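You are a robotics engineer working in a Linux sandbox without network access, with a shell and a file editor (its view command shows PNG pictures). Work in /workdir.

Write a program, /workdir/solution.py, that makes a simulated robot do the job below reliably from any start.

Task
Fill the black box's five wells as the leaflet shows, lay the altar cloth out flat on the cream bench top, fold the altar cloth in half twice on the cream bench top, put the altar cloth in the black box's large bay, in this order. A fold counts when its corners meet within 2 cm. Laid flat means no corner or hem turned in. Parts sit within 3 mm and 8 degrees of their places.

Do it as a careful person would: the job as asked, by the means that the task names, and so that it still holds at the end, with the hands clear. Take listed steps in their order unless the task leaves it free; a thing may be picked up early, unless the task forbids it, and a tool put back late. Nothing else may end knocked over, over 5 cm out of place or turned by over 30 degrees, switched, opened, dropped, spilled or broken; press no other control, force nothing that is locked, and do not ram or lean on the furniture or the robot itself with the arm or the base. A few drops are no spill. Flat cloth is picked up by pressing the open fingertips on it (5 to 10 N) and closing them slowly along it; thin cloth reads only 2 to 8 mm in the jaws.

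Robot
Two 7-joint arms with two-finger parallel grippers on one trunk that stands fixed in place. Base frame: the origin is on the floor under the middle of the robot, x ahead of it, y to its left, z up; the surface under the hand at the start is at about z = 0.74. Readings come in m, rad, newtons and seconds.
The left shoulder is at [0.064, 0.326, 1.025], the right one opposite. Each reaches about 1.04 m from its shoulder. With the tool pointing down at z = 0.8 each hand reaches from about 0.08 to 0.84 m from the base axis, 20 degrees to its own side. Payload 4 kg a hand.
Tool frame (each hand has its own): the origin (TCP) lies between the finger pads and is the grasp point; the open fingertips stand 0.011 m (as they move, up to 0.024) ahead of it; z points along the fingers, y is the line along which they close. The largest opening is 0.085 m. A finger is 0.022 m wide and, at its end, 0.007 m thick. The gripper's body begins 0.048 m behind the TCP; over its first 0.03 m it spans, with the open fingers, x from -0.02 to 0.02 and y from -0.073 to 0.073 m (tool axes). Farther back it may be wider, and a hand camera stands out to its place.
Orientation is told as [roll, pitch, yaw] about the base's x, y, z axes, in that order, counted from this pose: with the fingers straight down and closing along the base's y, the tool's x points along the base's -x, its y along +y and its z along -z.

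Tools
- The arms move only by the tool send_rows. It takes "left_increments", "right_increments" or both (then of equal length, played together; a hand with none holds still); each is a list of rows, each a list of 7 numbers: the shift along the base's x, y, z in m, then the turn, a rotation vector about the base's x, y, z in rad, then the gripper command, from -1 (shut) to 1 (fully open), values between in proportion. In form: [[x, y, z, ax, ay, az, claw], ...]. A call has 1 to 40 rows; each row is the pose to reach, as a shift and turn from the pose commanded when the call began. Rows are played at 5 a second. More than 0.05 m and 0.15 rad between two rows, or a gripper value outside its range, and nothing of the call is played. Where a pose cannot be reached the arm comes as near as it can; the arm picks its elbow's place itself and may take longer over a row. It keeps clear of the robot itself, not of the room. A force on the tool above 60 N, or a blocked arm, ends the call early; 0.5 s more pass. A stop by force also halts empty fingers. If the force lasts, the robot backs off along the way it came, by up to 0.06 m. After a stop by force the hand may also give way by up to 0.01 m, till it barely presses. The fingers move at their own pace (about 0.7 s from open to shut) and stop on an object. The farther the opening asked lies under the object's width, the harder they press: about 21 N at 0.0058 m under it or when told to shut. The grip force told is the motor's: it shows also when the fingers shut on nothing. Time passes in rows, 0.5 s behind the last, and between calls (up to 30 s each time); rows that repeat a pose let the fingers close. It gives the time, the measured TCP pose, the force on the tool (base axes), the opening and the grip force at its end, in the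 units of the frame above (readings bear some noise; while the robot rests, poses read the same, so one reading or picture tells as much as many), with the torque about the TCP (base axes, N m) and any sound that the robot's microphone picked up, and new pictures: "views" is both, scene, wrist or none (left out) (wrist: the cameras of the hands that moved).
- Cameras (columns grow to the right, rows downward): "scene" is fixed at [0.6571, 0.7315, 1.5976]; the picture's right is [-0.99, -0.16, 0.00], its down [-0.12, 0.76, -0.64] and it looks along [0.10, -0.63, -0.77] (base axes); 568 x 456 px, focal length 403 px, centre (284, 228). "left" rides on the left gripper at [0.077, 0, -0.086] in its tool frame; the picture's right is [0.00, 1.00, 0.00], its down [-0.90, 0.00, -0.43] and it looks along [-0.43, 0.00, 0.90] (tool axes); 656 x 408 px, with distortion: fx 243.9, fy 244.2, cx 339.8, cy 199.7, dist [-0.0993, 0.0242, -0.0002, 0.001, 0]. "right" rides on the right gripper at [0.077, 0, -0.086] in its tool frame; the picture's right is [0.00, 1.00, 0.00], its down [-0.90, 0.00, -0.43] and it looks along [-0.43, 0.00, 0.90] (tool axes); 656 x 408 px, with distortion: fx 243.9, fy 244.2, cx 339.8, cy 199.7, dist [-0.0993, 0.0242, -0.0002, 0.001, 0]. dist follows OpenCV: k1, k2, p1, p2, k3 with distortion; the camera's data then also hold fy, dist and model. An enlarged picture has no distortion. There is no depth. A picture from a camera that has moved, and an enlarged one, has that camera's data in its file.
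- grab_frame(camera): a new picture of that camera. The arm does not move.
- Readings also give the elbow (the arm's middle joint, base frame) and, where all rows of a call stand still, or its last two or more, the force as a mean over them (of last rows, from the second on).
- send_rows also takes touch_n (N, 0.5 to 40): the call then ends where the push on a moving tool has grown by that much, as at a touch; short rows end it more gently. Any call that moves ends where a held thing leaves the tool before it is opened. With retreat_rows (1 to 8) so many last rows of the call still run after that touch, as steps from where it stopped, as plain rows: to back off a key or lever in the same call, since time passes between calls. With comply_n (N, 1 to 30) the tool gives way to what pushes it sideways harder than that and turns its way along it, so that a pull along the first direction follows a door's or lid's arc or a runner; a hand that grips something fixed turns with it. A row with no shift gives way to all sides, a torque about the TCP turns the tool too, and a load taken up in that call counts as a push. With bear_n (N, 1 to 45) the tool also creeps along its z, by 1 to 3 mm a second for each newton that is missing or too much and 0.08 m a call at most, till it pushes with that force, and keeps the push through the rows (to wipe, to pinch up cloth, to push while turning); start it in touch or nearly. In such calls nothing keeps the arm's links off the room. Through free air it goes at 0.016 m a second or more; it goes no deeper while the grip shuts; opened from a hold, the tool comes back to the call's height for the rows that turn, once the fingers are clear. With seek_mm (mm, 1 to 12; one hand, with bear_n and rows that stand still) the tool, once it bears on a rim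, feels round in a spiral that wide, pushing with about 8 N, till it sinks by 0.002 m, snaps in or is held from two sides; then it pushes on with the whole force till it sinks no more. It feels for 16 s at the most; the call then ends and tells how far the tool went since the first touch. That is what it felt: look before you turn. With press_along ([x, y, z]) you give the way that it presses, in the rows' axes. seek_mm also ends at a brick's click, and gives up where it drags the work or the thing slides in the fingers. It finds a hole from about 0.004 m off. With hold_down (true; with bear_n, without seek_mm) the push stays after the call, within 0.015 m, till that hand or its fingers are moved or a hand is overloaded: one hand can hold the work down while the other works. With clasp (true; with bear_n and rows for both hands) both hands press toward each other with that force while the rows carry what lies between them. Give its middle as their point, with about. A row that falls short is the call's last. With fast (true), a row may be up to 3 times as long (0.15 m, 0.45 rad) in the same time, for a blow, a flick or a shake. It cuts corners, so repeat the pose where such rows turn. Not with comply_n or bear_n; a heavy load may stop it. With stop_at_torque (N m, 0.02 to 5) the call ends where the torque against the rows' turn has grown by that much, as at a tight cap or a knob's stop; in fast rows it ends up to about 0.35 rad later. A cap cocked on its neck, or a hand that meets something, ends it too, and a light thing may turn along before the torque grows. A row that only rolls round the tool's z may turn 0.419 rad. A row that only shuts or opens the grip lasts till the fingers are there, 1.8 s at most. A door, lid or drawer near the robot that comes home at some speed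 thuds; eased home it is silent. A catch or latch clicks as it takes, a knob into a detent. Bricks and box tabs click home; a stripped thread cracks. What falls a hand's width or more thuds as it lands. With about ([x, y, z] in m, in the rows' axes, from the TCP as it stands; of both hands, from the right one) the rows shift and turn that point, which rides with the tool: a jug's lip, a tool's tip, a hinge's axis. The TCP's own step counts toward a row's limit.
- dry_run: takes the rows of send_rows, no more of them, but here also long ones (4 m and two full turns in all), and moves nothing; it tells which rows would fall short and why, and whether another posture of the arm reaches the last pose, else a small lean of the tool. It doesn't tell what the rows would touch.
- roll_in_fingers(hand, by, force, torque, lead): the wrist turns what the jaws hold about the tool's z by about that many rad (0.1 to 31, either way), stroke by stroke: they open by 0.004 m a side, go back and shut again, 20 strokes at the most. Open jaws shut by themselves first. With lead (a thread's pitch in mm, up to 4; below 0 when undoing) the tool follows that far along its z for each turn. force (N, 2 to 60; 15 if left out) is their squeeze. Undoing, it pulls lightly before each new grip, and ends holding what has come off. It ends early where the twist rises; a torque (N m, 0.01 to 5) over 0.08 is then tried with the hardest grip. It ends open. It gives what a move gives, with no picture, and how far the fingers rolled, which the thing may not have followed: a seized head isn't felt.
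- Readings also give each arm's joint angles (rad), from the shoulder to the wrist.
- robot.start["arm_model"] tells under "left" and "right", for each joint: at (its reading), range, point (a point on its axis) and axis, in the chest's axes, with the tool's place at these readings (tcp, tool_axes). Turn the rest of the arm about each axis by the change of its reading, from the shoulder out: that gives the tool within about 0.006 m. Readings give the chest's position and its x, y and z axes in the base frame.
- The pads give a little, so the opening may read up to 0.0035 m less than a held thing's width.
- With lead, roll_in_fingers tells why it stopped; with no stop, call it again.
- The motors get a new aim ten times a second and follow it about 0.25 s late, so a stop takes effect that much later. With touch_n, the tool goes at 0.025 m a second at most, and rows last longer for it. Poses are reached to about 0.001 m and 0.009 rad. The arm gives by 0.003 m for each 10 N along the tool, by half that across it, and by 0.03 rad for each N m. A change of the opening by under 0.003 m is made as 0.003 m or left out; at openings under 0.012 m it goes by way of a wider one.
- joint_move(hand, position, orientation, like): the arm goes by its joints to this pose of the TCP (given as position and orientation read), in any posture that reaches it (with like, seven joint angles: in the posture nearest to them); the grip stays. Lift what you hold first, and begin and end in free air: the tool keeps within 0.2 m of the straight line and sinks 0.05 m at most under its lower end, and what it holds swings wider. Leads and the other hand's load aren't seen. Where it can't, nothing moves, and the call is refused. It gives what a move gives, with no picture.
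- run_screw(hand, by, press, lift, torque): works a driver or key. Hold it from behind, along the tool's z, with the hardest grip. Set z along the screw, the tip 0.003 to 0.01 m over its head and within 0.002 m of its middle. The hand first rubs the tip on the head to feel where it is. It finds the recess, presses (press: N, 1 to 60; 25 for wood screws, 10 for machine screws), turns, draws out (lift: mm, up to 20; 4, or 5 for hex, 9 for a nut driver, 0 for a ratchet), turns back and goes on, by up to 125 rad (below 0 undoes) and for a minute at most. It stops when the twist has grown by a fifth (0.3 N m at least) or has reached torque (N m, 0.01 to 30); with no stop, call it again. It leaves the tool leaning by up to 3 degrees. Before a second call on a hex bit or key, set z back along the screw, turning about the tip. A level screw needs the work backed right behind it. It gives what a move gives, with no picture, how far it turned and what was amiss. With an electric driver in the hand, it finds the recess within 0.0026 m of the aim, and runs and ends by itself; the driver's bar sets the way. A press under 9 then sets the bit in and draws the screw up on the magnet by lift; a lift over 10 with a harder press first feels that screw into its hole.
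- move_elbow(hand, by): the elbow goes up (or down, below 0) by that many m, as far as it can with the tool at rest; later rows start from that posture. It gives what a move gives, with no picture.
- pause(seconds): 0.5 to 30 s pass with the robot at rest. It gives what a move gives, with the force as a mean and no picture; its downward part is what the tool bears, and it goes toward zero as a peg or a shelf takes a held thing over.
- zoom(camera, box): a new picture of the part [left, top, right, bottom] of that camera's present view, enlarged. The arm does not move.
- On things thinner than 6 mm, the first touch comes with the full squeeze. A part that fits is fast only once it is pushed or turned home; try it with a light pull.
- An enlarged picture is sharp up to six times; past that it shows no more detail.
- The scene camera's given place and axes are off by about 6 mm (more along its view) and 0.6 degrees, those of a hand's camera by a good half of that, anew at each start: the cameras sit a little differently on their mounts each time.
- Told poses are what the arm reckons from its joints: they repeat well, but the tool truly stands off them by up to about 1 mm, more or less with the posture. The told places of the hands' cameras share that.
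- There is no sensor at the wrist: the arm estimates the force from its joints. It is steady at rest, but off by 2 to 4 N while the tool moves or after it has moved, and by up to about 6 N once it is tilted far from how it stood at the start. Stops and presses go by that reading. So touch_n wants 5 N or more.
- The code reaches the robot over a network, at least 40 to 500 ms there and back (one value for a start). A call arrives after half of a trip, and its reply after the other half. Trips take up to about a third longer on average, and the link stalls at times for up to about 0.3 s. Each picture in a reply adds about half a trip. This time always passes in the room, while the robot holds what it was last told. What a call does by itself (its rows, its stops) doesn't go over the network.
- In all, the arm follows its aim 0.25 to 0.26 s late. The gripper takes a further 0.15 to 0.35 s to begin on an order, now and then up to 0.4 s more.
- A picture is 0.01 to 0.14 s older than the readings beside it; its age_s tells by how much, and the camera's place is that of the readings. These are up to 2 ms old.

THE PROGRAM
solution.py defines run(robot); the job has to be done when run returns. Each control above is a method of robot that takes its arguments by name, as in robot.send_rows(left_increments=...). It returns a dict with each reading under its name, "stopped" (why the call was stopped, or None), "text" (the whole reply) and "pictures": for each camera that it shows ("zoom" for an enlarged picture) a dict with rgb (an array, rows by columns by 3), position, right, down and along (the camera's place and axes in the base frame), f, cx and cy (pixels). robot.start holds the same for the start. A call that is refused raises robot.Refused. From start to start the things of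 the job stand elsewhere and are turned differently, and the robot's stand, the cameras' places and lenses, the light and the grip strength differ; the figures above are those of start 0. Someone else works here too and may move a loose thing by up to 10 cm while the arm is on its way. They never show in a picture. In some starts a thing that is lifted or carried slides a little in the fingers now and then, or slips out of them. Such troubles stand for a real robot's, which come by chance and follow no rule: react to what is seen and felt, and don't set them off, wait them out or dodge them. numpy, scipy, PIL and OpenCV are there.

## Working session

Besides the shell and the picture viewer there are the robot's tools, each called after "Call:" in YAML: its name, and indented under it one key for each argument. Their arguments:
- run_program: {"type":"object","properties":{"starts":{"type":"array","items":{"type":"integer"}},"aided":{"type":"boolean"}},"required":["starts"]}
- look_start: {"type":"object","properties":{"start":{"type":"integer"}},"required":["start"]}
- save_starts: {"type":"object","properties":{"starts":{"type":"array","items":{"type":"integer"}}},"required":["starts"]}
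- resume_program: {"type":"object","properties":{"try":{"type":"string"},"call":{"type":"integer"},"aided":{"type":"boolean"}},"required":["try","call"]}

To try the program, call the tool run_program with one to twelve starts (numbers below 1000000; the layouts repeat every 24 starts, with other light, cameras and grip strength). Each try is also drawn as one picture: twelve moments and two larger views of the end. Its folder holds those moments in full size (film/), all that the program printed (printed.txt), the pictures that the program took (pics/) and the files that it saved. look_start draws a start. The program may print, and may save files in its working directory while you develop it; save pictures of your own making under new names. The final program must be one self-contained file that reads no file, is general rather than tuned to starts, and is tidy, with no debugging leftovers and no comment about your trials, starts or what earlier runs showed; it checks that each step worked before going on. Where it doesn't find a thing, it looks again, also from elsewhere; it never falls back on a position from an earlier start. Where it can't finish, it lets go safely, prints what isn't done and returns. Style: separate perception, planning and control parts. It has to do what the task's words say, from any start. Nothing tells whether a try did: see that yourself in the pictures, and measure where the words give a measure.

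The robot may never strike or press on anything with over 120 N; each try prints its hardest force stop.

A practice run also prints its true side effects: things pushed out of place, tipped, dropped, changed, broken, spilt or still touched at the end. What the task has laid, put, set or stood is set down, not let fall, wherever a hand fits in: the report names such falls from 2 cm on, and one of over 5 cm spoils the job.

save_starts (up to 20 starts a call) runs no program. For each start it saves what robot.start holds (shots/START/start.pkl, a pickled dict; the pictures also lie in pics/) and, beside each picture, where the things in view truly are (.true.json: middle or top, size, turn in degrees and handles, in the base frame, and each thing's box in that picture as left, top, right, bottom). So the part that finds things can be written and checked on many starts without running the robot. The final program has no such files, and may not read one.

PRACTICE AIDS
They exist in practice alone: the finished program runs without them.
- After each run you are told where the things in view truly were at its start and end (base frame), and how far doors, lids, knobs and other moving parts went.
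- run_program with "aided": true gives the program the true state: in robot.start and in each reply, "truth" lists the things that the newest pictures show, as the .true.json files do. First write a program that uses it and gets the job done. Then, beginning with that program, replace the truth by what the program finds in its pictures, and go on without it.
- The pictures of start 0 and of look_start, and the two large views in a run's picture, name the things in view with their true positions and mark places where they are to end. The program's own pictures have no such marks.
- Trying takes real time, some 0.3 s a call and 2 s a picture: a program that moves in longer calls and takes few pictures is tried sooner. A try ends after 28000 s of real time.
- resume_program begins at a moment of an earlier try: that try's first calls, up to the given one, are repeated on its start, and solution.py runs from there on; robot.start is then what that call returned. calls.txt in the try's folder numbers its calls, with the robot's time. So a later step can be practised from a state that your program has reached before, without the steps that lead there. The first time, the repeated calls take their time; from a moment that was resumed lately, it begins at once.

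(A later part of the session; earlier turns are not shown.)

```bash
cd /workdir; cat src/h_wells.py; cat dev/x2.py dev/e45.py dev/e41.py dev/m16.py
```

```text
# ======================================================================================
# Control: filling the wells
# ======================================================================================

class Wells:
    """Finds the box and the parts and seats these, with the hand that is nearer to the box."""

    def __init__(self, arms, eyes, bench):
        self.arms, self.eyes, self.bench = arms, eyes, bench
        self.hand, self.box, self.overview = "right", None, None
        self.poses, self.seated = {}, set()

    # ---- looking

    def lookouts(self):
        """Pictures of the bench top from one place after another, the box's surroundings first."""
        lefts = (-0.3, 0.0, -0.55, 0.3, 0.55)
        if self.box:
            lefts = self.bench.local(self.box.origin)[1] + np.array([0.0, 0.2, -0.25, 0.45])
        for ahead, left in itertools.product((0.17, 0.08), lefts):
            target = self.bench.point(ahead, left, BENCH_Z)
            hand = self.hand if self.box else nearer_hand(target)
            facings = (self.bench.yaw, bearing(target - SHOULDER[hand]))
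            pose = viewpoint(hand, target, 0.4, facings, ahead=0.2)
            if pose:
                self.hand = hand
                self.arms.travel(hand, *pose, OVER_PARTS, FULL_OPEN)
                self.overview = self.eyes.look(hand, rebalance=True)
                yield self.overview

    def prepare(self):
        """Find the box, calibrate the camera on its stars and note where the parts are."""
        for view in self.lookouts():
            found = find_box(view)
            if found and self.calibrate(view, *found):
                self.note(self.eyes.view(self.hand, view.picture))
                return
        raise Failed("the box was not found")

    def calibrate(self, view, box, stars):
        sightings = [(view.picture, stars)]
        for swing in (1.2, -1.2):
            facings = [self.bench.yaw + swing * share for share in (1, 0.8, 0.6, 0.4, 0)]
            pose = viewpoint(self.hand, box.origin, 0.24, facings, ahead=0.1)
            if pose:
                self.arms.travel(self.hand, *pose, OVER_PARTS)
                view = self.eyes.look(self.hand)
                sightings += [(view.picture, found[1]) for found in [find_box(view)] if found]
        mount, misfit = fit_mount(sightings, box)
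        log("calib", len(sightings), mount, misfit)  # DEV
        if len(sightings) < 3 or misfit > 0.0005:
            return False
        self.eyes.mount[self.hand] = mount
        return self.note_box(self.eyes.view(self.hand, view.picture))

    def note_box(self, view):
        found = find_box(view)
        if found:
            self.box and span(self.box.origin, found[0].origin) > 0.002 and log("BOX MOVED", self.box, found[0])  # DEV
            self.box = found[0]
        return bool(found)

    def find_box_again(self):
        """A new picture that shows the box."""
        for view in self.lookouts():
            if self.note_box(view):
                return view
        raise Failed("the box was not found")

    def sightings(self, view, part, near, allowed=0.0012):
        """The likely poses of the part on the bench's front half, the best first."""
        allowed += 0.7 * view.pixel_size(at_height(near, BENCH_Z + 0.04))
        return [pose for pose in find_part(view, part, near, self.box)
                if pose.misfit < allowed and -0.01 < self.bench.local(pose.along(0.03))[0] < 0.4
                and not any(span(pose.foot, well_of(self.box, other)) < 0.012 for other in self.seated)]

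    def note(self, view):
        """Note where the picture shows the parts that are still to be seated."""
        middle = view.on_level(view.centre, BENCH_Z)
        for part in set(PARTS) - self.seated:
            for pose in self.sightings(view, part, middle)[:1]:
                self.poses[part] = pose
        log("noted", {p.name[:4]: (q.foot[:2].round(3).tolist(), q.upright, round(q.misfit, 4)) for p, q in self.poses.items()})  # DEV

    def obstacles(self, but=None):
        poses = {**self.poses, **{part: Pose(well_of(self.box, part), np.eye(3)) for part in self.seated}}
        return obstacle_points(self.box, {part: pose for part, pose in poses.items() if part != but})

    def leads(self, part):
        if part in self.poses:
            yield self.poses.pop(part)
        for view in self.lookouts():
            self.note_box(view)
            self.note(view)
            self.poses.pop(part, None)
            yield from self.sightings(view, part, view.on_level(view.centre, BENCH_Z))[:3]

    def locate(self, part):
        """The part's pose, as seen from close by just now."""
        for lead in self.leads(part):
            for _ in range(3):
                pose = self.inspect_standing(part, lead) if lead.upright else self.inspect_fallen(part, lead)
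                log("inspect", part.name, lead.foot, lead.upright, "->", pose and (pose.foot.round(4).tolist(), pose.axes[:, 2].round(2).tolist(), round(pose.misfit, 5)), tell(self.arms, part))  # DEV
                if pose and pose.upright == lead.upright and span(pose.along(0.03), lead.along(0.03)) < 0.012:
                    return pose
                lead = pose or self.second_guess(part, lead)
                if not lead:
                    break
        raise Failed(f"the {part.name} was not found")

    def second_guess(self, part, lead):
        """Where else the part may be, by a new picture: at the same place the other way up, or elsewhere."""
        view = self.eyes.look(self.hand)
        self.note_box(view)
        poses = [pose for pose in self.sightings(view, part, lead.foot, allowed=0.004)
                 if pose.upright != lead.upright and span(pose.along(0.03), lead.along(0.03)) < 0.05]
        poses += [pose for pose in self.sightings(view, part, lead.foot) if span(pose.foot, lead.foot) > 0.012]
        return min(poses, key=lambda pose: pose.misfit - 0.001 * (pose.upright != lead.upright), default=None)

    def inspect_standing(self, part, lead):
        grasp = plan_standing_grasp(self.hand, self.box, part, lead, self.obstacles(part))
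        if not grasp:
            return None
        hover = at_height(grasp.at, lead.foot[2] + 0.122) - 0.012 * unit(at_height(grasp.axes[:, 0], 0))
        self.arms.travel(self.hand, hover, grasp.axes, max(hover[2], OVER_PARTS - 0.01), 0.06)
        view = self.eyes.close_up(self.hand, lead.along(part.height), 0.035)
        poses = find_part(view, part, lead.foot, self.box, fallen=False)
        return poses[0] if poses and poses[0].misfit < 0.0007 else None

    def inspect_fallen(self, part, lead):
        middle, views = lead.along(part.height / 2), []
        outward = bearing(middle - SHOULDER[self.hand])
        above = viewpoint(self.hand, middle, 0.24, (outward,), ahead=0.1)
        for shift in (0.09, -0.09, 0.0) if above else ():
            at = above[0] + shift * heading(outward + PI / 2)
            if spare_reach(self.hand, at, above[1]) > 0:
                self.arms.travel(self.hand, at, above[1], OVER_PARTS, FULL_OPEN)
                views.insert(0, self.eyes.close_up(self.hand, middle, 0.06))
        pose = find_fallen(views, part, middle, self.box)
        return pose if pose and abs(pose.axes[2, 2]) < 0.8 else None

    # ---- handling

    def holds(self, part):
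        return self.arms.opening(self.hand) > part.width - 0.008

    def take(self, part, pose, grasp):
        """Shut the fingers on the part. Returns its pose in the tool's frame, or None with the hand back up."""
        arms, hand = self.arms, self.hand
        top = max(pose.along(part.height)[2], pose.foot[2] + part.width / 2, BOX_TOP)
        above = at_height(grasp.at, top + 0.027)
        arms.travel(hand, above, grasp.axes, max(above[2], min(arms.place(hand)[2], OVER_PARTS - 0.015)), grasp.opening)
        arms.go(hand, Step(grasp.at, grasp.axes), touch_n=8)
        log("take", arms.place(hand) - grasp.at, "room", grasp.room)  # DEV
        if np.linalg.norm(arms.place(hand) - grasp.at) < 0.007:
            arms.go(hand, Step(opening=0.0))
            log("grip", arms.opening(hand))  # DEV
            if abs(arms.opening(hand) - (grasp.opening - JAW_PLAY)) < 0.007:
                held = pose.held_at(arms.place(hand), arms.axes(hand))
                held.foot[1] -= held.along(part.height / 2)[1]
                return held
        self.let_go(grasp.opening)
        return None

    def let_go(self, opening, back=0.0):
        arms, hand = self.arms, self.hand
        clear = arms.place(hand) - back * unit(at_height(arms.axes(hand)[:, 0], 0) + 1e-6) + 0.3 * back * UP
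        arms.go(hand, Step(opening=opening), Step(), Step(), Step(clear), Step(at_height(clear, OVER_PARTS)))

    def put_on_bench(self, part, held, upright):
        """Stand the held part on a free spot, or lay it there so that it can be stood up."""
        arms, hand = self.arms, self.hand
        opening = min(FULL_OPEN, arms.opening(hand) + JAW_PLAY + 0.004)
        grid = self.bench.grid(np.arange(0.09, 0.25, 0.03), np.arange(-0.6, 0.6, 0.03), BENCH_Z).reshape(-1, 3)
        spots = [spot for spot in grid if is_bare(self.overview, spot)]
        goal = plan_set_down(hand, self.box, part, held, held.carried_to(arms.place(hand), arms.axes(hand)),
                             upright, spots, self.obstacles(part))
        if not goal:
            raise Failed(f"there is no free spot for the {part.name}")
        at, axes = goal
        log("put on bench", upright, at, axes[:, 2])  # DEV
        arms.travel(hand, at + SLIDE_ROOM * UP, axes, OVER_PARTS + SLIDE_ROOM)
        if self.holds(part):
            arms.go(hand, Step(at - 0.015 * UP, axes), touch_n=7)
            log("touch", arms.place(hand) - at, arms.reading["right_joint angles"], tell(arms, part))  # DEV
            self.poses[part] = held.carried_to(at_height(arms.place(hand), at[2]), arms.axes(hand))
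        self.let_go(opening, back=0.05 if axes[2, 2] > -0.6 else 0.0)
        arms.reset_posture(hand, *rest_pose(hand))

    def stand_up(self, part, pose):
        grasp = plan_lying_grasp(self.hand, part, pose, self.obstacles(part))
        if not grasp:
            raise Failed(f"the {part.name} lies out of reach")
        held = self.take(part, pose, grasp)
        if held:
            self.put_on_bench(part, held, upright=grasp.raises)

    def carry(self, part, held, axes, spot, rise=0.0, then=()):
        """Bring the held part's foot over the spot, high enough to go on over the spots `then`."""
        arms, hand = self.arms, self.hand
        route = [arms.place(hand) + arms.axes(hand) @ held.foot, spot, *then]
        at = at_height(spot, carry_lift(route, self.obstacles(part)) + rise) - axes @ held.foot
        arms.travel(hand, at, axes, at[2])
        self.holds(part) or log("LOST", arms.place(hand))  # DEV
        return self.holds(part)

    def lower(self, held, axes, spot, rim):
        """Lower the held part until it touches, and tell how far above the spot its foot then is."""
        arms, hand = self.arms, self.hand
        home = spot - axes @ held.foot
        over = home + UP * (rim - spot[2] + SLIDE_ROOM)
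        if arms.go(hand, Step(at_height(home, arms.place(hand)[2]), axes), Step(over)):
            arms.settle(hand, over, axes)
            arms.go(hand, Step(home - 0.006 * UP, axes), touch_n=7)
        return arms.place(hand)[2] - home[2]

    def seat(self, part, held):
        """Carry the held part to its well and lower it in. True if it has gone to the bottom."""
        arms, hand = self.arms, self.hand
        lean = np.arccos(-arms.axes(hand)[2, 2])

        def seating_axes():
            return tool(seating_facing(hand, self.box, part, lean) or self.box.yaw + PI / 2, lean)

        for attempt in range(3):
            near_end = -np.sign(seating_axes()[:, 0] @ heading(self.box.yaw + PI / 2))
            for inward, rise in ((0.0, 0.0), (0.06, 0.08), (0.13, 0.15)):
                before = self.box.point(WELL_ROW, part.well + 0.04 * near_end, 0)
                if not self.carry(part, held, seating_axes(), self.box.point(WELL_ROW - inward, 0.09 * near_end, 0),
                                  rise, [before]):
                    return False
                if self.note_box(self.eyes.look(hand)):
                    break
            axes = seating_axes()
            if attempt:
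                floor, before = self.box.point(0.04, 0, EMBLEM_Z), self.box.point(0.08, part.well, 0)
                self.carry(part, held, axes, floor)
                held.foot = held.foot - axes.T @ UP * self.lower(held, axes, floor, EMBLEM_Z)
                log("gauged", held.foot, tell(arms, part))  # DEV
                self.carry(part, held, axes, before, 0.02)
            short = self.lower(held, axes, well_of(self.box, part), BOX_TOP)
            log("insert", attempt, short, arms.force(hand), tell(arms, part))  # DEV
            if attempt and 0.006 < short < 0.024 and self.holds(part):
                level = arms.place(hand)[2]
                arms.go(hand, Step(rows=2), bear_n=9, seek_mm=4, press_along=[0, 0, -1])
                short += arms.place(hand)[2] - level
                log("seek", short, tell(arms, part))  # DEV
            if not self.holds(part):
                return False
            if -0.005 < short < 0.006:
                self.let_go(part.width + JAW_PLAY)
                return True
        self.put_on_bench(part, held, upright=True)
        return False

    def is_seated(self, part):
        view = self.eyes.look(self.hand)
        self.note_box(view)
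        return shows_in_well(view, self.box, part)

    def place(self, part):
        for _ in range(8):
            pose = self.locate(part)
            if not pose.upright:
                self.stand_up(part, pose)
                continue
            grasp = plan_standing_grasp(self.hand, self.box, part, pose, self.obstacles(part))
            held = grasp and self.take(part, pose, grasp)
            if held and self.seat(part, held) and self.is_seated(part):
                self.seated.add(part)
                log("SEATED", part.name, well_of(self.box, part), tell(self.arms, part))  # DEV
                return
        raise Failed(f"the {part.name} would not go into its well")

    def fill(self):
        self.prepare()
        for _ in range(3):
            for part in PARTS:
                if part not in self.seated:
                    self.place(part)
            view = self.find_box_again()
            self.seated = {part for part in PARTS if shows_in_well(view, self.box, part)}
            log("check", [p.name for p in self.seated])  # DEV
            if len(self.seated) == len(PARTS):
                return
        raise Failed("the parts do not stay in their wells")
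def gaps2(A,F,tag=''):
    c=np.array(tr(A)['own_corners']); l=F.local(c); log('  ',tag,' '.join('(%.0f %.0f %.0f)'%(1000*a,1000*b,1000*(p[2]-0.74)) for (a,b),p in zip(l,c)),'maxgap %.0f'%max(1000*np.linalg.norm(a-b) for a in c for b in c),'top',tr(A)['top_z'])
< truncated lines 291-314 >
...k(h)
    A.go(h,Step(A.place(h)+0.04*d+0.03*UP,rows=3),Step(P(0.06,0.89)-0.06*heading(f),tool(f,0.3),0.085)); E.look(h); gaps2(A,Fr,'end')
def side(A,E,p):
    A.travel('right',*viewpoint('right',p,0.25,(0.9,),leans=(1.2,1.3,1.05)),0.86,0.085); E.close_up('right',p,0.1)
def nudge(A,E,C,h,p,v,F,Fr,w=0.0):
    ax=tool(0.0,0.1)
    A.travel(h,at_height(p,0.80),ax,0.82,w); A.go(h,Step(at_height(p,0.785)),Step(at_height(p,0.76)),touch_n=5); log('touch',A.place(h)[2],A.force(h))
    A.go(h,Step(rows=2),Step(A.place(h)+v,rows=3),Step(),bear_n=F,press_along=DOWNWARD); gaps2(A,Fr,'slid')
    A.go(h,Step(A.place(h)+0.04*UP,rows=3),Step(rows=2)); gaps2(A,Fr,'left')
def wide(A,E,C,h,m,way,W=0.075,F=12,mid=0.016,rise=0.003,pics=True,f=None,lean=0.0):
    Fr=Frame(m,way)
    if f is None: f=way-PI/2 if np.cos(way-PI/2)>0 else way+PI/2
    ax=tool(f,lean); C.bring({h:(at_height(m,0.82),ax)},0.85,W)
    A.go(h,Step(at_height(m,0.772))); A.go(h,Step(at_height(m,0.745)),touch_n=6)
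    A.go(h,Step(rows=3),Step(opening=mid,rows=int((W-mid)/0.007)),Step(),bear_n=F,press_along=DOWNWARD)
    log('gathered',Fr.local(A.place(h)),A.place(h)[2],A.opening(h),A.force(h)); pics and snap(A,E,h,0.05); gaps2(A,Fr,'gathered')
    A.go(h,Step(A.place(h)+rise*UP,opening=0.0,rows=3),Step(rows=2)); log('closed',A.opening(h),A.force(h)); pics and snap(A,E,h,0.05); gaps2(A,Fr,'closed')
    return Fr
def hang(A,E,C,h,Fr,pics=True,sign=1,tilt=0.3):
    ax=A.axes(h); P=lambda s,z:Fr.point(sign*s,0,z); way=Fr.yaw+(PI if sign<0 else 0)
    A.go(h,Step(P(0,0.83)),speed=0.025); gaps2(A,Fr,'up'); pics and E.look(h)
    A.go(h,Step(P(0,0.915)),speed=0.025); log('hang',A.opening(h)); gaps2(A,Fr,'hang'); pics and E.look(h)
    A.go(h,Step(P(0.01,0.893),tipped(way,-tilt)@ax),Step(P(0.08,0.855)),speed=0.02); gaps2(A,Fr,'half'); pics and E.look(h)
    A.go(h,Step(P(0.19,0.785)),speed=0.02); log('down',A.opening(h)); gaps2(A,Fr,'down'); pics and E.look(h)
    A.go(h,Step(opening=0.04,rows=3),Step()); gaps2(A,Fr,'opened')
    A.go(h,Step(A.place(h)+0.02*heading(way)+0.05*UP,rows=3),Step(P(0.12,0.89)-0.06*unit(at_height(ax[:,0],0)),tool(bearing(ax[:,0]),0.3),0.085)); E.close_up(h,P(0.12,0.75),0.12); gaps2(A,Fr,'end')
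def draw(A,E,C,h,p,v,Fr,W=0.03,F=6,f=0.0):
    ax=tool(f,0.0)
    A.travel(h,at_height(p,0.79),ax,0.82,W); A.go(h,Step(at_height(p,0.755)),touch_n=5); log('touch',A.place(h)[2],A.force(h))
    A.go(h,Step(rows=2),Step(opening=0.0,rows=4),Step(),bear_n=F,press_along=DOWNWARD); gaps2(A,Fr,'pinched %.4f'%A.opening(h)); snap(A,E,h,0.09)
    A.go(h,Step(A.place(h)+0.015*UP,rows=2),Step(A.place(h)+0.015*UP+v,rows=3),Step(A.place(h)+0.005*UP+v,rows=2)); gaps2(A,Fr,'drawn'); snap(A,E,h,0.09)
    A.go(h,Step(opening=W,rows=2),Step(),Step(A.place(h)+0.05*UP,rows=3),Step(rows=2)); gaps2(A,Fr,'left')
def wide2(A,E,C,hold,W=0.065,F=10,pics=True,rate=0.007,end=0.0,rise=0.0):
    P=hold.pinches; Fr=hold.line
    C.bring({h:p.pose(0.82) for h,p in P.items()},0.85,W)
    A.move({h:[Step(p.pose(0.772)[0])] for h,p in P.items()}); A.move({h:[Step(p.pose(0.748)[0])] for h,p in P.items()},touch_n=6)
    A.move({h:[Step(rows=4),Step(opening=end,rows=int((W-end)/rate)),Step()] for h in P},bear_n=F,press_along=DOWNWARD)
    if end: gaps2(A,Fr,'gathered'); A.move({h:[Step(A.place(h)+rise*UP,opening=0.0,rows=3),Step(rows=2)] for h in P})
    log('closed',{h:(A.place(h)-p.pose()[0]).round(4).tolist()+[A.opening(h),A.force(h)[2]] for h,p in P.items()}); gaps2(A,Fr,'closed'); pics and [snap(A,E,h,0.07) for h in P]
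    C.ease(P,0.01)
def lay2(A,E,C,hold,goal,route,pics=True):
    Fr=goal; P=hold.pinches
    C.follow(route[:-3],0.04); log([A.opening(h) for h in P]); gaps2(A,Fr,'hang'); pics and [E.look(h) for h in P]
    C.follow(route[-3:]); gaps2(A,Fr,'laid'); pics and [E.look(h) for h in P]
    C.release(P,0.04); gaps2(A,Fr,'end'); C.place=footprint(goal,SECOND_FOLD).mean(0); C.measure(footprint(goal,SECOND_FOLD))
def carry2(A,E,C,h,a,b,IN,T1=0.35,FWD=0.008,OUT=0.004,ZE=0.775,OPEN=0.05,EXTRA=0.015,pics=True):
    way=bearing(b-a); d=heading(way); Fr=Frame(b,way); f=swing_and_facing(A.axes(h))[1]
    L=span(a,b)/2-IN; m=(a+b)/2; P=lambda s,z:at_height(m+d*s,z)+heading(0)*OUT*(s>0); H=0.76+L+EXTRA
    A.go(h,Step(P(-0.6*L,0.76+0.68*L),tool(f)),Step(P(EXTRA*0.5,H)),speed=0.025); log('apex',A.opening(h)); gaps2(A,Fr,'apex'); pics and E.look(h)
    A.go(h,Step(P(0.6*L,0.76+0.65*L),tipped(way,-T1)@tool(f)),Step(P(L+FWD+0.02*np.sin(T1),ZE)),speed=0.02); log('down',Fr.local(A.place(h)),A.opening(h)); gaps2(A,Fr,'down'); pics and E.look(h)
    A.go(h,Step(A.place(h)+d*OPEN/2+0.008*UP,opening=OPEN,rows=4),Step(A.place(h)+0.05*d+0.04*UP,rows=3),Step(P(0.07,0.89)-0.08*heading(f),tool(f,0.4),0.085)); E.close_up(h,P(0.08,0.75),0.1); gaps2(A,Fr,'end')
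def slide(A,E,C,h,pts,W=0.07,F=6):
    (p,f),rest=pts[0],pts[1:]
    C.bring({h:(at_height(p,0.80),tool(f))},0.83,W); A.go(h,Step(at_height(p,0.772))); A.go(h,Step(at_height(p,0.745)),touch_n=5); z=A.place(h)[2]
    A.go(h,Step(rows=2),*[Step(at_height(q,z),tool(g)) for q,g in rest],Step(),speed=0.02,spin=0.1,bear_n=F,press_along=DOWNWARD); log('slid',A.place(h),A.force(h))
    A.go(h,Step(A.place(h)+0.05*UP,rows=2))
def faces(A,E,C,h,edge,way,TH=1.0,W=0.055,DEEP=0.026,GAP=0.004,pics=True,side=1):
    """edge: point on the bench edge; way: inward"""
    d=heading(way); ax=tipped(way,TH)@tool(way+side*PI/2); z=ax[:,2]; n=np.cross(z,heading(way+PI/2)); n=n*np.sign(n[2])
    tcp=lambda tip,w: tip+n*w/2-z*(0.024-0.013*(w/0.085)**2)
    tip=at_height(edge-GAP*d,0.742)
    log('reach',spare_reach(h,tcp(tip-DEEP*UP-0.04*d,W),ax))
    A.travel(h,tcp(tip-0.04*d+0.03*UP,W),ax,0.84,W); pics and E.look(h)
    A.go(h,Step(tcp(tip-0.04*d-DEEP*UP,W)),Step(tcp(tip-DEEP*UP,W),rows=2),Step()); log('under',A.force(h)); pics and snap(A,E,h,0.07)
    A.go(h,Step(tcp(tip,W),rows=3),Step()); log('raised',A.force(h)); pics and snap(A,E,h,0.07)
    A.go(h,Step(tcp(tip+0.003*UP,0.0),opening=0.0,rows=5),Step(rows=2)); log('shut',A.opening(h),A.force(h)); pics and snap(A,E,h,0.07)
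def over(A,E,C,h,a,b,flap,T1=0.25,ZE=0.775,FWD=0.0,OPEN=0.04,side=1,pics=True):
    way=bearing(b-a); d=heading(way); Fr=Frame(b,way); L=span(a,b)/2-flap; m=(a+b)/2
    def P(s,z,t):
        ax=tipped(way,t)@tool(way+side*PI/2); return at_height(m+d*s,z)-0.024*ax[:,2],ax
    A.go(h,Step(*P(-0.6*L,0.745+0.65*L,0.7)),Step(*P(0,0.745+L,0.3)),speed=0.025); log('apex',A.opening(h)); gaps2(A,Fr,'apex'); pics and E.look(h)
    A.go(h,Step(*P(0.6*L,0.745+0.62*L,T1)),Step(*P(L+FWD,ZE-0.02,T1)),speed=0.02); log('down',Fr.local(A.place(h)),A.opening(h)); gaps2(A,Fr,'down'); pics and E.look(h)
    A.go(h,Step(A.place(h)+d*OPEN/2+0.008*UP,opening=OPEN,rows=4),Step(A.place(h)+0.03*d+0.05*UP,rows=3)); gaps2(A,Fr,'opened')
    A.travel(h,*viewpoint(h,at_height(m+d*0.08,0.75),0.3,(0.0,),ahead=0.1),0.85,0.085); E.close_up(h,at_height(m+d*0.08,0.75),0.11); gaps2(A,Fr,'end')
def stow2(A,E,C,h,a,way,flap,side=1,T=0.4,pics=True):
    box=C.wells.box; way2=box.yaw+PI/2; L=0.158-flap; d=heading(way2); tip=box.origin-(0.079-flap)*d; Fr=Frame(box.origin,way2)
    def P(at,z,t,w):
        ax=tipped(w,t)@tool(w+side*PI/2); return at_height(at,z)-0.024*ax[:,2],ax
    A.go(h,Step(*P(a+0.05*heading(way),0.745+0.6*L,0.7,way)),Step(*P(a+0.1*heading(way),0.80+L,T,way)),speed=0.03); log('hang',A.opening(h)); gaps2(A,Fr,'hang'); pics and E.look(h)
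    A.go(h,Step(*P(tip+L*d,0.80+L,T,way2)),Step(),speed=0.04); gaps2(A,Fr,'over'); pics and E.look(h)
    A.go(h,*[Step(*P(tip+s*L*d,0.745+z*L,T,way2)) for s,z in ((1,1.0),(0.75,0.78),(0.33,0.4),(0,0.1))],speed=0.02); log('down',A.opening(h),A.force(h)); gaps2(A,Fr,'down'); pics and E.look(h)
    A.go(h,Step(opening=0.025,rows=2),Step(),Step(A.place(h)-0.05*A.axes(h)[:,2],rows=3)); gaps2(A,Fr,'opened')
    A.travel(h,*viewpoint(h,box.origin,0.3,(0.0,),ahead=0.1),0.87,0.085); E.close_up(h,box.origin,0.12); gaps2(A,Fr,'end')
def slide2(A,E,C,h,p,q,f,lean,W=0.07,F=6):
    ax=tool(f,lean); C.bring({h:(at_height(p,0.80),ax)},0.83,W); A.go(h,Step(at_height(p,0.78))); A.go(h,Step(at_height(p,0.745)),touch_n=5); z=A.place(h)[2]
    A.go(h,Step(rows=2),Step(at_height(q,z)),Step(),speed=0.02,spin=0.1,bear_n=F,press_along=DOWNWARD); log('slid',A.place(h),A.force(h))
    A.go(h,Step(A.place(h)+0.05*UP,rows=2))
def faces2(A,E,C,h,edge,way,TH=1.0,W=0.07,DEEP=0.038,GAP=0.004,pics=True,side=1):
    d=heading(way); ax=tipped(way,TH)@tool(way+side*PI/2); z=ax[:,2]; n=np.cross(z,heading(way+PI/2)); n=n*np.sign(n[2])
    tcp=lambda tip,w: tip+n*w/2-z*(0.024-0.013*(w/0.085)**2)
    tip=at_height(edge-GAP*d,0.742)
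    log('reach',spare_reach(h,tcp(tip-DEEP*UP-0.035*d,W),ax))
    A.travel(h,tcp(tip-0.035*d+0.02*UP,W),ax,0.83,W)
    A.go(h,Step(tcp(tip-0.035*d-DEEP*UP,W)),Step(tcp(tip-DEEP*UP,W),rows=2),Step(tcp(tip,W),rows=3),Step()); log('raised',A.force(h)); pics and snap(A,E,h,0.07)
    A.go(h,Step(tcp(tip+0.003*UP,0.0),opening=0.0,rows=6),Step(rows=2)); log('shut',A.opening(h),A.force(h)); pics and snap(A,E,h,0.07)
def stow3(A,E,C,h,a,way,flap,side=1,T=0.35,pics=True,S=0.158,off=0.0,back=0.0):
    box=C.wells.box; way2=box.yaw+PI/2; L=S-flap; d=heading(way2); tip=box.origin+(S/2-flap-back)*d+off*heading(way2+PI/2); Fr=Frame(box.origin,way2)
    def P(at,z,t,w):
        ax=tipped(w,t)@tool(w+side*PI/2); return at_height(at,z)-0.024*ax[:,2],ax
    A.go(h,Step(*P(a+0.05*heading(way),0.745+0.6*L,0.7,way)),Step(*P(a+0.1*heading(way),0.80+L,0.0,way)),speed=0.03); log('hang',A.opening(h)); gaps2(A,Fr,'hang')
    A.go(h,Step(*P(tip-(L+0.005)*d,0.80+L,0,way2)),Step(),speed=0.04); gaps2(A,Fr,'over'); pics and E.look(h)
    A.go(h,*[Step(*P(tip-s*L*d,0.745+z*L,t,way2)) for s,z,t in ((1,1.08,0),(0.75,0.88,0))],speed=0.02); gaps2(A,Fr,'touch'); pics and E.look(h)
    A.go(h,*[Step(*P(tip-s*L*d,0.745+z*L,t,way2)) for s,z,t in ((0.33,0.48,T/2),(0,0.14,T))],speed=0.02); log('down',A.opening(h),A.force(h)); gaps2(A,Fr,'down'); pics and E.look(h)
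    A.go(h,Step(A.place(h)+0.01*d+0.008*UP,opening=0.03,rows=3),Step(),Step(A.place(h)+0.02*d+0.05*UP,rows=3)); gaps2(A,Fr,'opened')
    A.travel(h,*viewpoint(h,box.origin,0.3,(0.0,),ahead=0.1),0.87,0.085); E.close_up(h,box.origin,0.12); gaps2(A,Fr,'end')
def slide3(A,E,C,h,pts,W=0.07,F=6):
    (p,f,l),rest=pts[0],pts[1:]
    C.bring({h:(at_height(p,0.80),tool(f,l))},0.83,W); A.go(h,Step(at_height(p,0.778))); A.go(h,Step(at_height(p,0.745)),touch_n=5); z=A.place(h)[2]
    A.go(h,Step(rows=2),*[Step(at_height(q,z),tool(g,l)) for q,g,l in rest],Step(),speed=0.02,spin=0.12,bear_n=F,press_along=DOWNWARD); log('slid',A.place(h),A.force(h))
    A.go(h,Step(A.place(h)+0.05*UP,rows=2))
def stow4(A,E,C,h,a,way,flap,side=1,T=0.3,pics=True,S=0.222,back=0.008,rel=PI/4):
    box=C.wells.box; way2=box.yaw+rel; L=S-flap; d=heading(way2); tip=box.origin+(S/2-flap-back)*d; Fr=Frame(box.origin,box.yaw+PI/2)
    def P(at,z,t,w):
        ax=tipped(w,t)@tool(w+side*PI/2); return at_height(at,z)-0.024*ax[:,2],ax
    A.go(h,Step(*P(a+0.06*heading(way),0.745+0.55*L,0.6,way)),Step(*P(a+0.13*heading(way),0.80+L,0.0,way)),speed=0.03); log('hang',A.opening(h)); gaps2(A,Fr,'hang'); pics and E.look(h)
    A.go(h,Step(*P(tip-(L+0.005)*d,0.80+L,0,way2)),Step(),speed=0.04); gaps2(A,Fr,'over'); pics and E.look(h)
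    A.go(h,*[Step(*P(tip-s*L*d,0.745+z*L,t,way2)) for s,z,t in ((1,1.04,0),(0.85,0.92,0),(0.55,0.66,0))],speed=0.02); gaps2(A,Fr,'touch'); pics and E.look(h)
    A.go(h,*[Step(*P(tip-s*L*d,0.745+z*L,t,way2)) for s,z,t in ((0.25,0.36,T/2),(0,0.11,T))],speed=0.02); log('down',A.opening(h),A.force(h)); gaps2(A,Fr,'down'); pics and E.look(h)
    A.go(h,Step(A.place(h)+0.01*d+0.008*UP,opening=0.03,rows=3),Step(),Step(A.place(h)+0.01*d+0.05*UP,rows=3)); gaps2(A,Fr,'opened')
    A.travel(h,*viewpoint(h,box.origin,0.3,(0.0,),ahead=0.1),0.87,0.085); E.close_up(h,box.origin,0.12); gaps2(A,Fr,'end')
def stow5(A,E,C,h,a,way,flap,side=1,T0=0.6,T=0.3,pics=True,S=0.222,back=0.012,rel=3*PI/4):
    box=C.wells.box; way2=box.yaw+rel; L=S-flap; d=heading(way2); tip=box.origin-(S/2-flap-back)*d; Fr=Frame(box.origin,box.yaw+PI/2)
    def P(at,z,t,w):
        ax=tipped(w,t)@tool(w+side*PI/2); return at_height(at,z)-0.024*ax[:,2],ax
    A.go(h,Step(*P(a+0.05*heading(way),0.745+0.55*L,0.75,way)),Step(*P(a+0.1*heading(way),0.795+L,T0,way)),speed=0.03); log('hang',A.opening(h)); gaps2(A,Fr,'hang')
    A.go(h,Step(*P(tip+(L-0.025)*d,0.795+L,T0,way2)),Step(),speed=0.04); gaps2(A,Fr,'over'); pics and E.look(h)
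    A.go(h,*[Step(*P(tip+s*(L-0.02)*d,0.745+z*L,t,way2)) for s,z,t in ((0.97,1.0,T0),(0.85,0.88,T0),(0.55,0.62,T0))],speed=0.02); gaps2(A,Fr,'touch'); pics and E.look(h)
    A.go(h,*[Step(*P(tip+s*(L-0.02)*d,0.745+z*L,t,way2)) for s,z,t in ((0.25,0.33,(T0+T)/2),(0,0.1,T))],speed=0.02); log('down',A.opening(h),A.force(h)); gaps2(A,Fr,'down'); pics and E.look(h)
    A.go(h,Step(A.place(h)+0.008*UP,opening=0.025,rows=3),Step(),Step(A.place(h)+0.06*UP,rows=3)); gaps2(A,Fr,'opened')
    A.travel(h,*viewpoint(h,box.origin,0.3,(0.0,),ahead=0.1),0.87,0.085); E.close_up(h,box.origin,0.12); gaps2(A,Fr,'end')
DEBUG=True; STOP=3
def run(robot):
    A,E,W,C=boot3(robot)
    try: C.fold_and_stow(); log('DONE')
    except (ZeroDivisionError,Failed) as e: log('stop',e)
    show(A,'end'); log('cpu',_time.process_time(),'real',_time.time()-_T0)
def run(robot):
    A=Arms(robot); _ARMS[0]=A; E=Eyes(robot,A)
    bench=find_bench([E.view(k,E.lens[k]) for k in HANDS]); log('bench',bench)
    for h in HANDS: A.reset_posture(h,*rest_pose(h))
    Wells(A,E,bench).fill(); log('cpu',_time.process_time(),'real',_time.time()-_T0)
import sys; sys.path.insert(0,'dev'); from m13 import *
for s in map(int,sys.argv[2:]):
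    bench,box,c=world(s); L=Layout(bench,box,'right',bool(int(sys.argv[1]))); print('== start',s,'front %.2f'%np.linalg.norm(bench.origin),'box',bench.local(box.origin).round(2))
    ok=[]; t=time.process_time()
    for left in np.arange(-0.15,0.46,0.015):
        sq=footprint(Frame(bench.point(0.025+SPREAD.lead,left,0.74),bench.yaw),SPREAD)
        if not L.is_free(sq): continue
        p=L.first_fold(sq,ROOMY)
        if p: ok.append(round(left,3)); last=p
    print('  ok',ok[:1],ok[-1:],'%.1f s'%(time.process_time()-t))
    if not ok: continue
    p=last; print('     fold1',fmt(bench,p)); t=time.process_time()
    def sl(p): return p and (p[0],bench.local(p[2].mean(0)).round(3).tolist(),[(bench.local(a).round(2).tolist(),round(float(np.arccos(-x[2,2])),2)) for a,x in (p[1][0],p[1][1],p[1][-1])])
    def ca(c): return c and (c.hand,[round(float(np.arccos(-x[2,2])),2) for a,x in c.lift+c.lay],'spare %.3f'%min(spare_reach(c.hand,*q) for q in c.grip))
    p=L.slide_half(footprint(p[1],FIRST_FOLD),TIGHT); print('     slide',sl(p))
    if not p: continue
    c=L.second_fold(p[2],TIGHT); print('     fold2',ca(c))
    p=L.slide_quarter(c.patch,TIGHT); print('     slide',sl(p))
    if not p: continue
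    c=L.stow(p[2],TIGHT); print('     stow',ca(c),'%.1f s'%(time.process_time()-t))
```

```bash
cd /workdir; cat src/e_kit.py
```

```text
# ======================================================================================
# Perception: the bench, the box and the parts
# ======================================================================================

def find_bench(views):
    """The frame on the bench's front edge, nearest to the robot and heading into the bench."""
    points, inward = [], []
    for view in views:
        top = tidied(view.mask("bench"), 3, 2)
        pieces = blobs(top, 4000)
        if not pieces:
            continue
        top = np.zeros(top.shape, np.float32)
        top[tuple(np.vstack(pieces).T[::-1])] = 1
        smooth = cv2.GaussianBlur(top, (0, 0), 3)
        rim = np.argwhere((top > 0) & (cv2.erode(top, disc(1)) == 0))
        slope = np.stack([np.gradient(smooth, axis=axis)[tuple(rim.T)] for axis in (1, 0)], -1)
        slope /= np.linalg.norm(slope, axis=1, keepdims=True) + 1e-9
        rim = rim[:, ::-1].astype(float)
        lit = view.sample(view.mask("dark").astype(np.float32), (rim - 7 * slope)[None])[0] < 0.5
        rim, slope = rim[lit], slope[lit]
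        along = view.on_level(rim + 2 * slope[:, ::-1] * [1, -1], BENCH_Z) - view.on_level(rim, BENCH_Z)
        points.append(view.on_level(rim - 0.5 * slope, BENCH_Z))
        inward.append(np.arctan2(along[:, 1], along[:, 0]) - PI / 2)
    if not points:
        return None
    points, inward = np.vstack(points), np.concatenate(inward)
    best = np.zeros(len(points), bool)
    for yaw in np.arange(-1.3, 1.3, 0.01):
        facing = np.abs(wrap(inward - yaw)) < 0.3
        depth = points @ heading(yaw)
        counts, bins = np.histogram(depth[facing], np.arange(0.25, 0.9, 0.004))
        fits = facing & (np.abs(depth - bins[np.argmax(counts[1:] + counts[:-1]) + 1]) < 0.005)
        if fits.sum() > best.sum():
            best, rough = fits, yaw
    if best.sum() < 150:
        return None
    local = Frame(np.zeros(3), rough).local(points[best])
    slope, depth = np.polyfit(local[:, 1], local[:, 0], 1)
    return Frame(depth * heading(rough - slope), rough - slope)


# The box in the frame of the emblem on the bay's floor; the first axis heads for the wells.
BOX_TOP, WELL_FLOOR, EMBLEM_Z = 0.774, 0.752, 0.745
BOX_HALF, BOX_END, BAY_HALF, WELL_ROW = 0.107, 0.159, 0.102, 0.131
STAR_RING, STAR_PHASE = 0.0505, -0.008


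def stars_of(box):
    angles = STAR_PHASE + np.arange(7) * 2 * PI / 7
    return np.array([box.point(STAR_RING * np.cos(a), STAR_RING * np.sin(a), EMBLEM_Z) for a in angles])


def box_clearance(box, points):
    """How far these points lie outside the box's outline."""
    local = box.local(points) - [(BOX_END - BOX_HALF) / 2, 0]
    beyond = np.abs(local) - [(BOX_END + BOX_HALF) / 2, BOX_HALF]
    return np.linalg.norm(np.maximum(beyond, 0), axis=-1) + np.minimum(beyond.max(-1), 0)


def star_pixels(view):
    """The middles of the small gold spots that lie on a dark ground."""
    rgb = cv2.GaussianBlur(view.rgb.astype(np.float32), (0, 0), 0.6) / view.white.astype(np.float32)
    light, warmth, pixels = rgb @ np.float32([0.7, 0.3, 0]), rgb[..., 0] - rgb[..., 2], []
    raised = cv2.morphologyEx(light, cv2.MORPH_TOPHAT, disc(7))
    for piece in blobs((raised > 0.07) & (warmth > 0.0), 3):
        low, high = piece.min(0) - 4, piece.max(0) + 5
        if not (view.inside(low, 0) and view.inside(high, 0)):
            continue
        window = light[low[1]:high[1], low[0]:high[0]]
        own = np.zeros(window.shape, np.uint8)
        own[tuple((piece - low).T[::-1])] = 1
        near = cv2.dilate(own, disc(1)) > 0
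        ground = window[(cv2.dilate(own, disc(3)) > 0) & ~near]
        if np.percentile(ground, 85) < min(0.5, 0.75 * window[near].max()):
            weight = np.clip(window[near] - np.median(ground) - 0.02, 0, None)
            extent = np.ptp(view.on_level(piece, EMBLEM_Z), axis=0).max()
            if 0.003 < extent < 0.017:
                pixels.append(weight @ np.argwhere(near)[:, ::-1] / weight.sum() + low)
    return np.reshape(pixels, (-1, 2))


def outline_fit(view, box):
    """How much more of the bench shows just outside the box's outline than just inside it."""
    points = box.grid(np.arange(-0.14, 0.2, 0.01), np.arange(-0.14, 0.145, 0.01), BOX_TOP - 0.015)
    pixels, clearance = view.project(points), box_clearance(box, points)
    pale, shown = view.sample(view.mask("bench").astype(np.float32), pixels), view.inside(pixels)
    outer, inner = pale[shown & (clearance > 0.008) & (clearance < 0.03)], pale[shown & (clearance < -0.008)]
    return outer.mean() - 5 * inner.mean() if len(outer) > 20 and len(inner) > 100 else -1.0


def find_box(view):
    """The box's frame and the pixels of the stars that gave it, by number; or None."""
    pixels = star_pixels(view)
    if len(pixels) < 5:
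        return None
    seen = view.on_level(pixels, EMBLEM_Z)

    def gaps(frame):
        return np.linalg.norm(stars_of(frame)[:, None] - seen, axis=-1)

    rings = []
    for one, other in itertools.permutations(seen, 2):
        for angle in np.array([1, 2, 3]) * PI / 7:
            if abs(span(one, other) / (2 * STAR_RING * np.sin(angle)) - 1) < 0.06:
                centre = (one + other) / 2 + STAR_RING * np.cos(angle) * np.cross(UP, unit(other - one))
                rings.append(Frame(centre, bearing(one - centre) - STAR_PHASE))
    rings.sort(key=lambda frame: np.minimum(gaps(frame).min(1), 0.005).sum())
    for ring in rings[:1]:
        box = max((Frame(ring.origin, wrap(ring.yaw + k * 2 * PI / 7)) for k in range(7)),
                  key=lambda frame: outline_fit(view, frame))
        numbers = np.flatnonzero(gaps(box).min(1) < 0.004)
        if len(numbers) >= 5 and outline_fit(view, box) > 0.2:
            matches = gaps(box).argmin(1)[numbers]
            fit = least_squares(
                lambda x: (stars_of(Frame(at_height(x, EMBLEM_Z), x[2]))[numbers] - seen[matches]).ravel(),
                [*box.origin[:2], box.yaw], loss="soft_l1", f_scale=0.0005)
            return Frame(at_height(fit.x, EMBLEM_Z), fit.x[2]), dict(zip(numbers, pixels[matches]))
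    return None


def fit_mount(sightings, box):
    """The camera's true seat on the hand, from sightings (picture, stars) of the box at rest.
    Returns it with the misfit in metres."""
    def misfits(x):
        stars, parts = stars_of(Frame(at_height(x[6:], EMBLEM_Z), x[8])), []
        for picture, seen in sightings:
            view = View(picture, x[:6])
            parts.append((view.project(stars[list(seen)]) - list(seen.values())).ravel() * view.pixel_size(stars[0]))
        return np.r_[np.concatenate(parts), 0.0005 * x[:3] / 0.004, 0.0005 * x[3:6] / 0.006]

    fit = least_squares(misfits, np.r_[np.zeros(6), box.origin[:2], box.yaw], x_scale=0.001)
    return fit.x[:6], float(np.sqrt(np.mean(fit.fun[:-6] ** 2)))


def well_of(box, part, z=WELL_FLOOR):
    return box.point(WELL_ROW, part.well, z)


def ground_at(box, point):
    """The height of what a part would rest on there."""
    if box_clearance(box, point) > 0:
        return BENCH_Z
    if any(span(point, well_of(box, part)) < 0.008 for part in PARTS):
        return WELL_FLOOR
    return EMBLEM_Z if box.local(point)[0] < BAY_HALF else BOX_TOP


@dataclass(frozen=True)
class Look:
    """A piece of a part that stands out by its colours, as (radius, height) rings.
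    Gaps in it up to twice `bridge` are closed."""
    colours: tuple
    rings: tuple
    sides: int = 24
    bridge: float = 0.002

    def outline(self):
        angles = (np.arange(self.sides) + 0.5) * 2 * PI / self.sides
        return np.array([[r * np.sin(a), r * np.cos(a), z] for r, z in self.rings for a in angles])

    @property
    def middle(self):
        return (self.rings[0][1] + self.rings[-1][1]) / 2


@dataclass(frozen=True)
class Part:
    """A part of the kit. `well` is its well's place along the row, `body` how it looks from the side,
    `tops` how from above, and `mark` the heights between which it has a pattern, or the colour of its first
    top, that its other end lacks."""
    name: str
    width: float
    height: float
    well: float
    body: Look
    tops: tuple = ()
    mark: tuple = (0.0, 0.0)

    @property
    def prism(self):
        return self.body.sides == 6


# In the order of the leaflet's steps.
PARTS = (
    Part("votive candle", 0.032, 0.058, 0.0808,
         Look(("red",), ((0.016, 0), (0.016, 0.0575))), mark=(0.0615, 0.064)),
    Part("moon oil bottle", 0.026, 0.078, 0.0387,
         Look(("blue",), ((0.0125, 0), (0.0125, 0.047), (0.008, 0.062)), bridge=0.01),
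         (Look(("cap",), ((0.0087, 0.062), (0.0087, 0.078))), Look(("blue",), ((0.012, 0.047), (0.008, 0.06)))),
         (0.036, 0.046)),
    Part("rose salt jar", 0.030, 0.062, -0.0024,
         Look(("pink", "cork"), ((0.0147, 0), (0.0147, 0.048), (0.0128, 0.062))),
         (Look(("cork",), ((0.0115, 0.051), (0.0128, 0.062))),), (0.054, 0.06)),
    Part("jade point", 0.024, 0.072, -0.0433,
         Look(("green",), ((0.0137, 0), (0.0137, 0.054), (0, 0.072)), sides=6)),
    Part("incense tube", 0.026, 0.065, -0.0824,
         Look(("yellow",), ((0.0128, 0), (0.0128, 0.065))), mark=(0.039, 0.058)),
)
RAYS = np.array([[np.cos(a), np.sin(a)] for a in np.arange(32) * PI / 16])


@dataclass
class Pose:
    """Where a part is: the middle of its foot, and its axes with the third toward its top.
    The second axis stands square to two of a prism's faces."""
    foot: np.ndarray
    axes: np.ndarray
    misfit: float = 0.0

    @property
    def upright(self):
        return self.axes[2, 2] > 0.9

    def along(self, height):
        return self.foot + height * self.axes[:, 2]

    def held_at(self, at, axes):
        """This pose in the frame of a tool."""
        return Pose(axes.T @ (self.foot - at), axes.T @ self.axes)

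    def carried_to(self, at, axes):
        """This pose, given in a tool's frame, in the base frame."""
        return Pose(at + axes @ self.foot, axes @ self.axes)


def look_blobs(view, look, near):
    """The pixel groups that have the look's colours and could be it by their size, if it is about as
    far off as the point `near`."""
    size = max(view.pixel_size(near), 5e-5)
    mask = tidied(view.mask(*look.colours), max(1, 0.001 / size), 0)
    return [own for piece in blobs(tidied(mask, 0, look.bridge / size), 6e-5 / size ** 2)
            for own in [piece[mask[tuple(piece.T[::-1])]]] if 6e-5 < len(own) * size ** 2 < 6e-3]


def nearest_blob(view, look, point):
    pixel = view.project(point)
    return min(look_blobs(view, look, point), default=None,
               key=lambda piece: np.linalg.norm(piece.mean(0) - pixel) * view.pixel_size(point) - 0.3 * np.sqrt(
                   len(piece)) * view.pixel_size(point))


def fit_outline(sights, look, pose_of, guess, prior=lambda x: []):
    """Fit pose_of(x) so that the look's outline touches the piece of each (view, piece) from all sides."""
    middle = pose_of(np.asarray(guess, float)).along(look.middle)
    extents = [(view, (piece @ RAYS.T).max(0) + 0.5, view.pixel_size(middle)) for view, piece in sights]

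    def misfits(x):
        pose = pose_of(x[:-1])
        points = pose.foot + look.outline @ pose.axes.T
        gaps = [(extent - (view.project(points) @ RAYS.T).max(0)) * size - x[-1] for view, extent, size in extents]
        return np.r_[np.concatenate(gaps), x[-1], prior(x[:-1])]

    fit = least_squares(misfits, [*guess, 0], loss="soft_l1", f_scale=0.0004, x_scale=0.001, max_nfev=40)
    pose = pose_of(fit.x[:-1])
    blur = 1.5 * extents[0][2]
    pose.misfit = float(np.mean(np.abs(fit.fun[:len(RAYS) * len(sights)])) + max(abs(fit.x[-1]) - blur, 0) / 2)
    return pose


def fit_standing(view, look, piece, box):
    ground = BENCH_Z
    for _ in range(2):
        middle = view.on_level(piece.mean(0), ground + look.middle)
        ground = ground_at(box, middle)
    prism = look.sides == 6
    return min((fit_outline([(view, piece)], look,
                            lambda x: Pose(at_height(x, ground), turn(UP * (yaw + 30 * x[2] * prism))), [*middle[:2], 0])
                for yaw in ((0, 0.35, 0.7) if prism else (0,))), key=lambda pose: pose.misfit)


def fit_lying(sights, part, box):
    """The two best poses of a fallen part, one for each way round. Several views also tell how it is propped."""
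    view, piece = sights[0]
    points = view.on_level(piece[::max(1, len(piece) // 400)], BENCH_Z + part.width / 2)
    middle = points.mean(0)
    level = min(ground_at(box, middle), BOX_TOP) + part.width / 2
    way = bearing(np.linalg.svd(points - middle, full_matrices=False)[2][0])
    free, poses = len(sights) > 1, []
    for yaw in (way, way + PI):
        def pose_of(x):
            axes = turn(UP * (yaw + 30 * x[2])) @ turn([0, PI / 2 - 30 * x[4] * free, 0]) @ turn(UP * PI / 2)
            return Pose(at_height(x, level + x[3] * free) - part.body.middle * axes[:, 2], axes)

        poses.append(fit_outline(sights, part.body, pose_of, [*middle[:2], 0, 0, 0], lambda x: 0.03 * x[3:]))
    return sorted(poses, key=lambda pose: pose.misfit)


def mark_strength(view, part, pose):
    """How clearly the picture has the part's mark where this pose would have it."""
    toward = unit(view.origin - pose.along(part.mark[0]))
    across = unit(np.cross(toward, pose.axes[:, 2]))
    radius = part.width / 2 if part.mark[0] < part.height else 0.0
    patch = np.array([[pose.along(h) + across * s + toward * 0.9 * radius for h in np.linspace(*part.mark, 24)]
                      for s in np.linspace(-1, 1, 24) * max(0.5 * radius, 0.003)])
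    if "cork" in part.body.colours:
        return float(view.sample(view.mask("cork").astype(np.float32), view.project(patch)).mean())
    grey = view.rgb.astype(np.float32).mean(-1)
    fine, coarse = (cv2.GaussianBlur(grey, (0, 0), width / view.pixel_size(pose.foot)) for width in (0.0004, 0.001))
    return float(np.abs(view.sample(fine - coarse, view.project(patch))).mean())


def find_fallen(views, part, near, box):
    """The pose of a part that lies near this point, from close views; or None."""
    sights = [(view, piece) for view in views for piece in [nearest_blob(view, part.body, near)] if piece is not None]
    if not sights:
        return None
    poses = fit_lying(sights, part, box)
    if poses[1].misfit < poses[0].misfit + 0.0004 and part.mark[1]:
        poses.sort(key=lambda pose: -sum(mark_strength(view, part, pose) for view, _ in sights))
    return poses[0] if poses[0].misfit < 0.002 else None


def on_bench(view, piece):
    """Whether the pixel group has the bench top or what lies on it round about, and not the floor."""
    middle, reach = piece.mean(0), 4 + 1.2 * np.ptp(piece, axis=0).max() / 2
    ring = middle + reach * RAYS
    ring = ring[view.inside(ring)]
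    return len(ring) > 8 and view.sample(view.mask("bench", "cap", "purple").astype(np.float32), ring[None]).mean() > 0.3


def find_part(view, part, near, box, fallen=True):
    """The poses that the part could be in by this picture, the best fit first."""
    poses = []
    for look in part.tops or (part.body,):
        poses += [fit_standing(view, look, piece, box)
                  for piece in look_blobs(view, look, at_height(near, BENCH_Z + look.middle)) if on_bench(view, piece)]
    if fallen:
        poses += [fit_lying([(view, piece)], part, box)[0]
                  for piece in look_blobs(view, part.body, at_height(near, BENCH_Z + 0.015)) if on_bench(view, piece)]
    return sorted(poses, key=lambda pose: pose.misfit)


def shows_in_well(view, box, part):
    """Whether the part's colours fill the place where its upper half belongs."""
    foot = well_of(box, part)
    rings = part.body.outline[part.body.outline[:, 2] > 0]
    points = foot + np.vstack([rings, rings * [1, 1, 0] + [0, 0, 0.03]])
    place = np.zeros(view.rgb.shape[:2], np.uint8)
    cv2.fillConvexPoly(place, cv2.convexHull(view.project(points).round().astype(np.int32)), 1)
    return place.any() and view.mask(*part.body.colours)[place > 0].mean() > (0.02 if "blue" in part.body.colours else 0.4)


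def is_bare(view, spot, radius=0.05):
    """Whether the picture shows nothing but bench top round this spot."""
    pixels = view.project(spot + np.c_[RAYS, np.zeros(len(RAYS))] * radius * np.array([0.2, 0.6, 1])[:, None, None])
    return view.inside(pixels).all() and view.sample(view.mask("bench").astype(np.float32), pixels).mean() > 0.9
```

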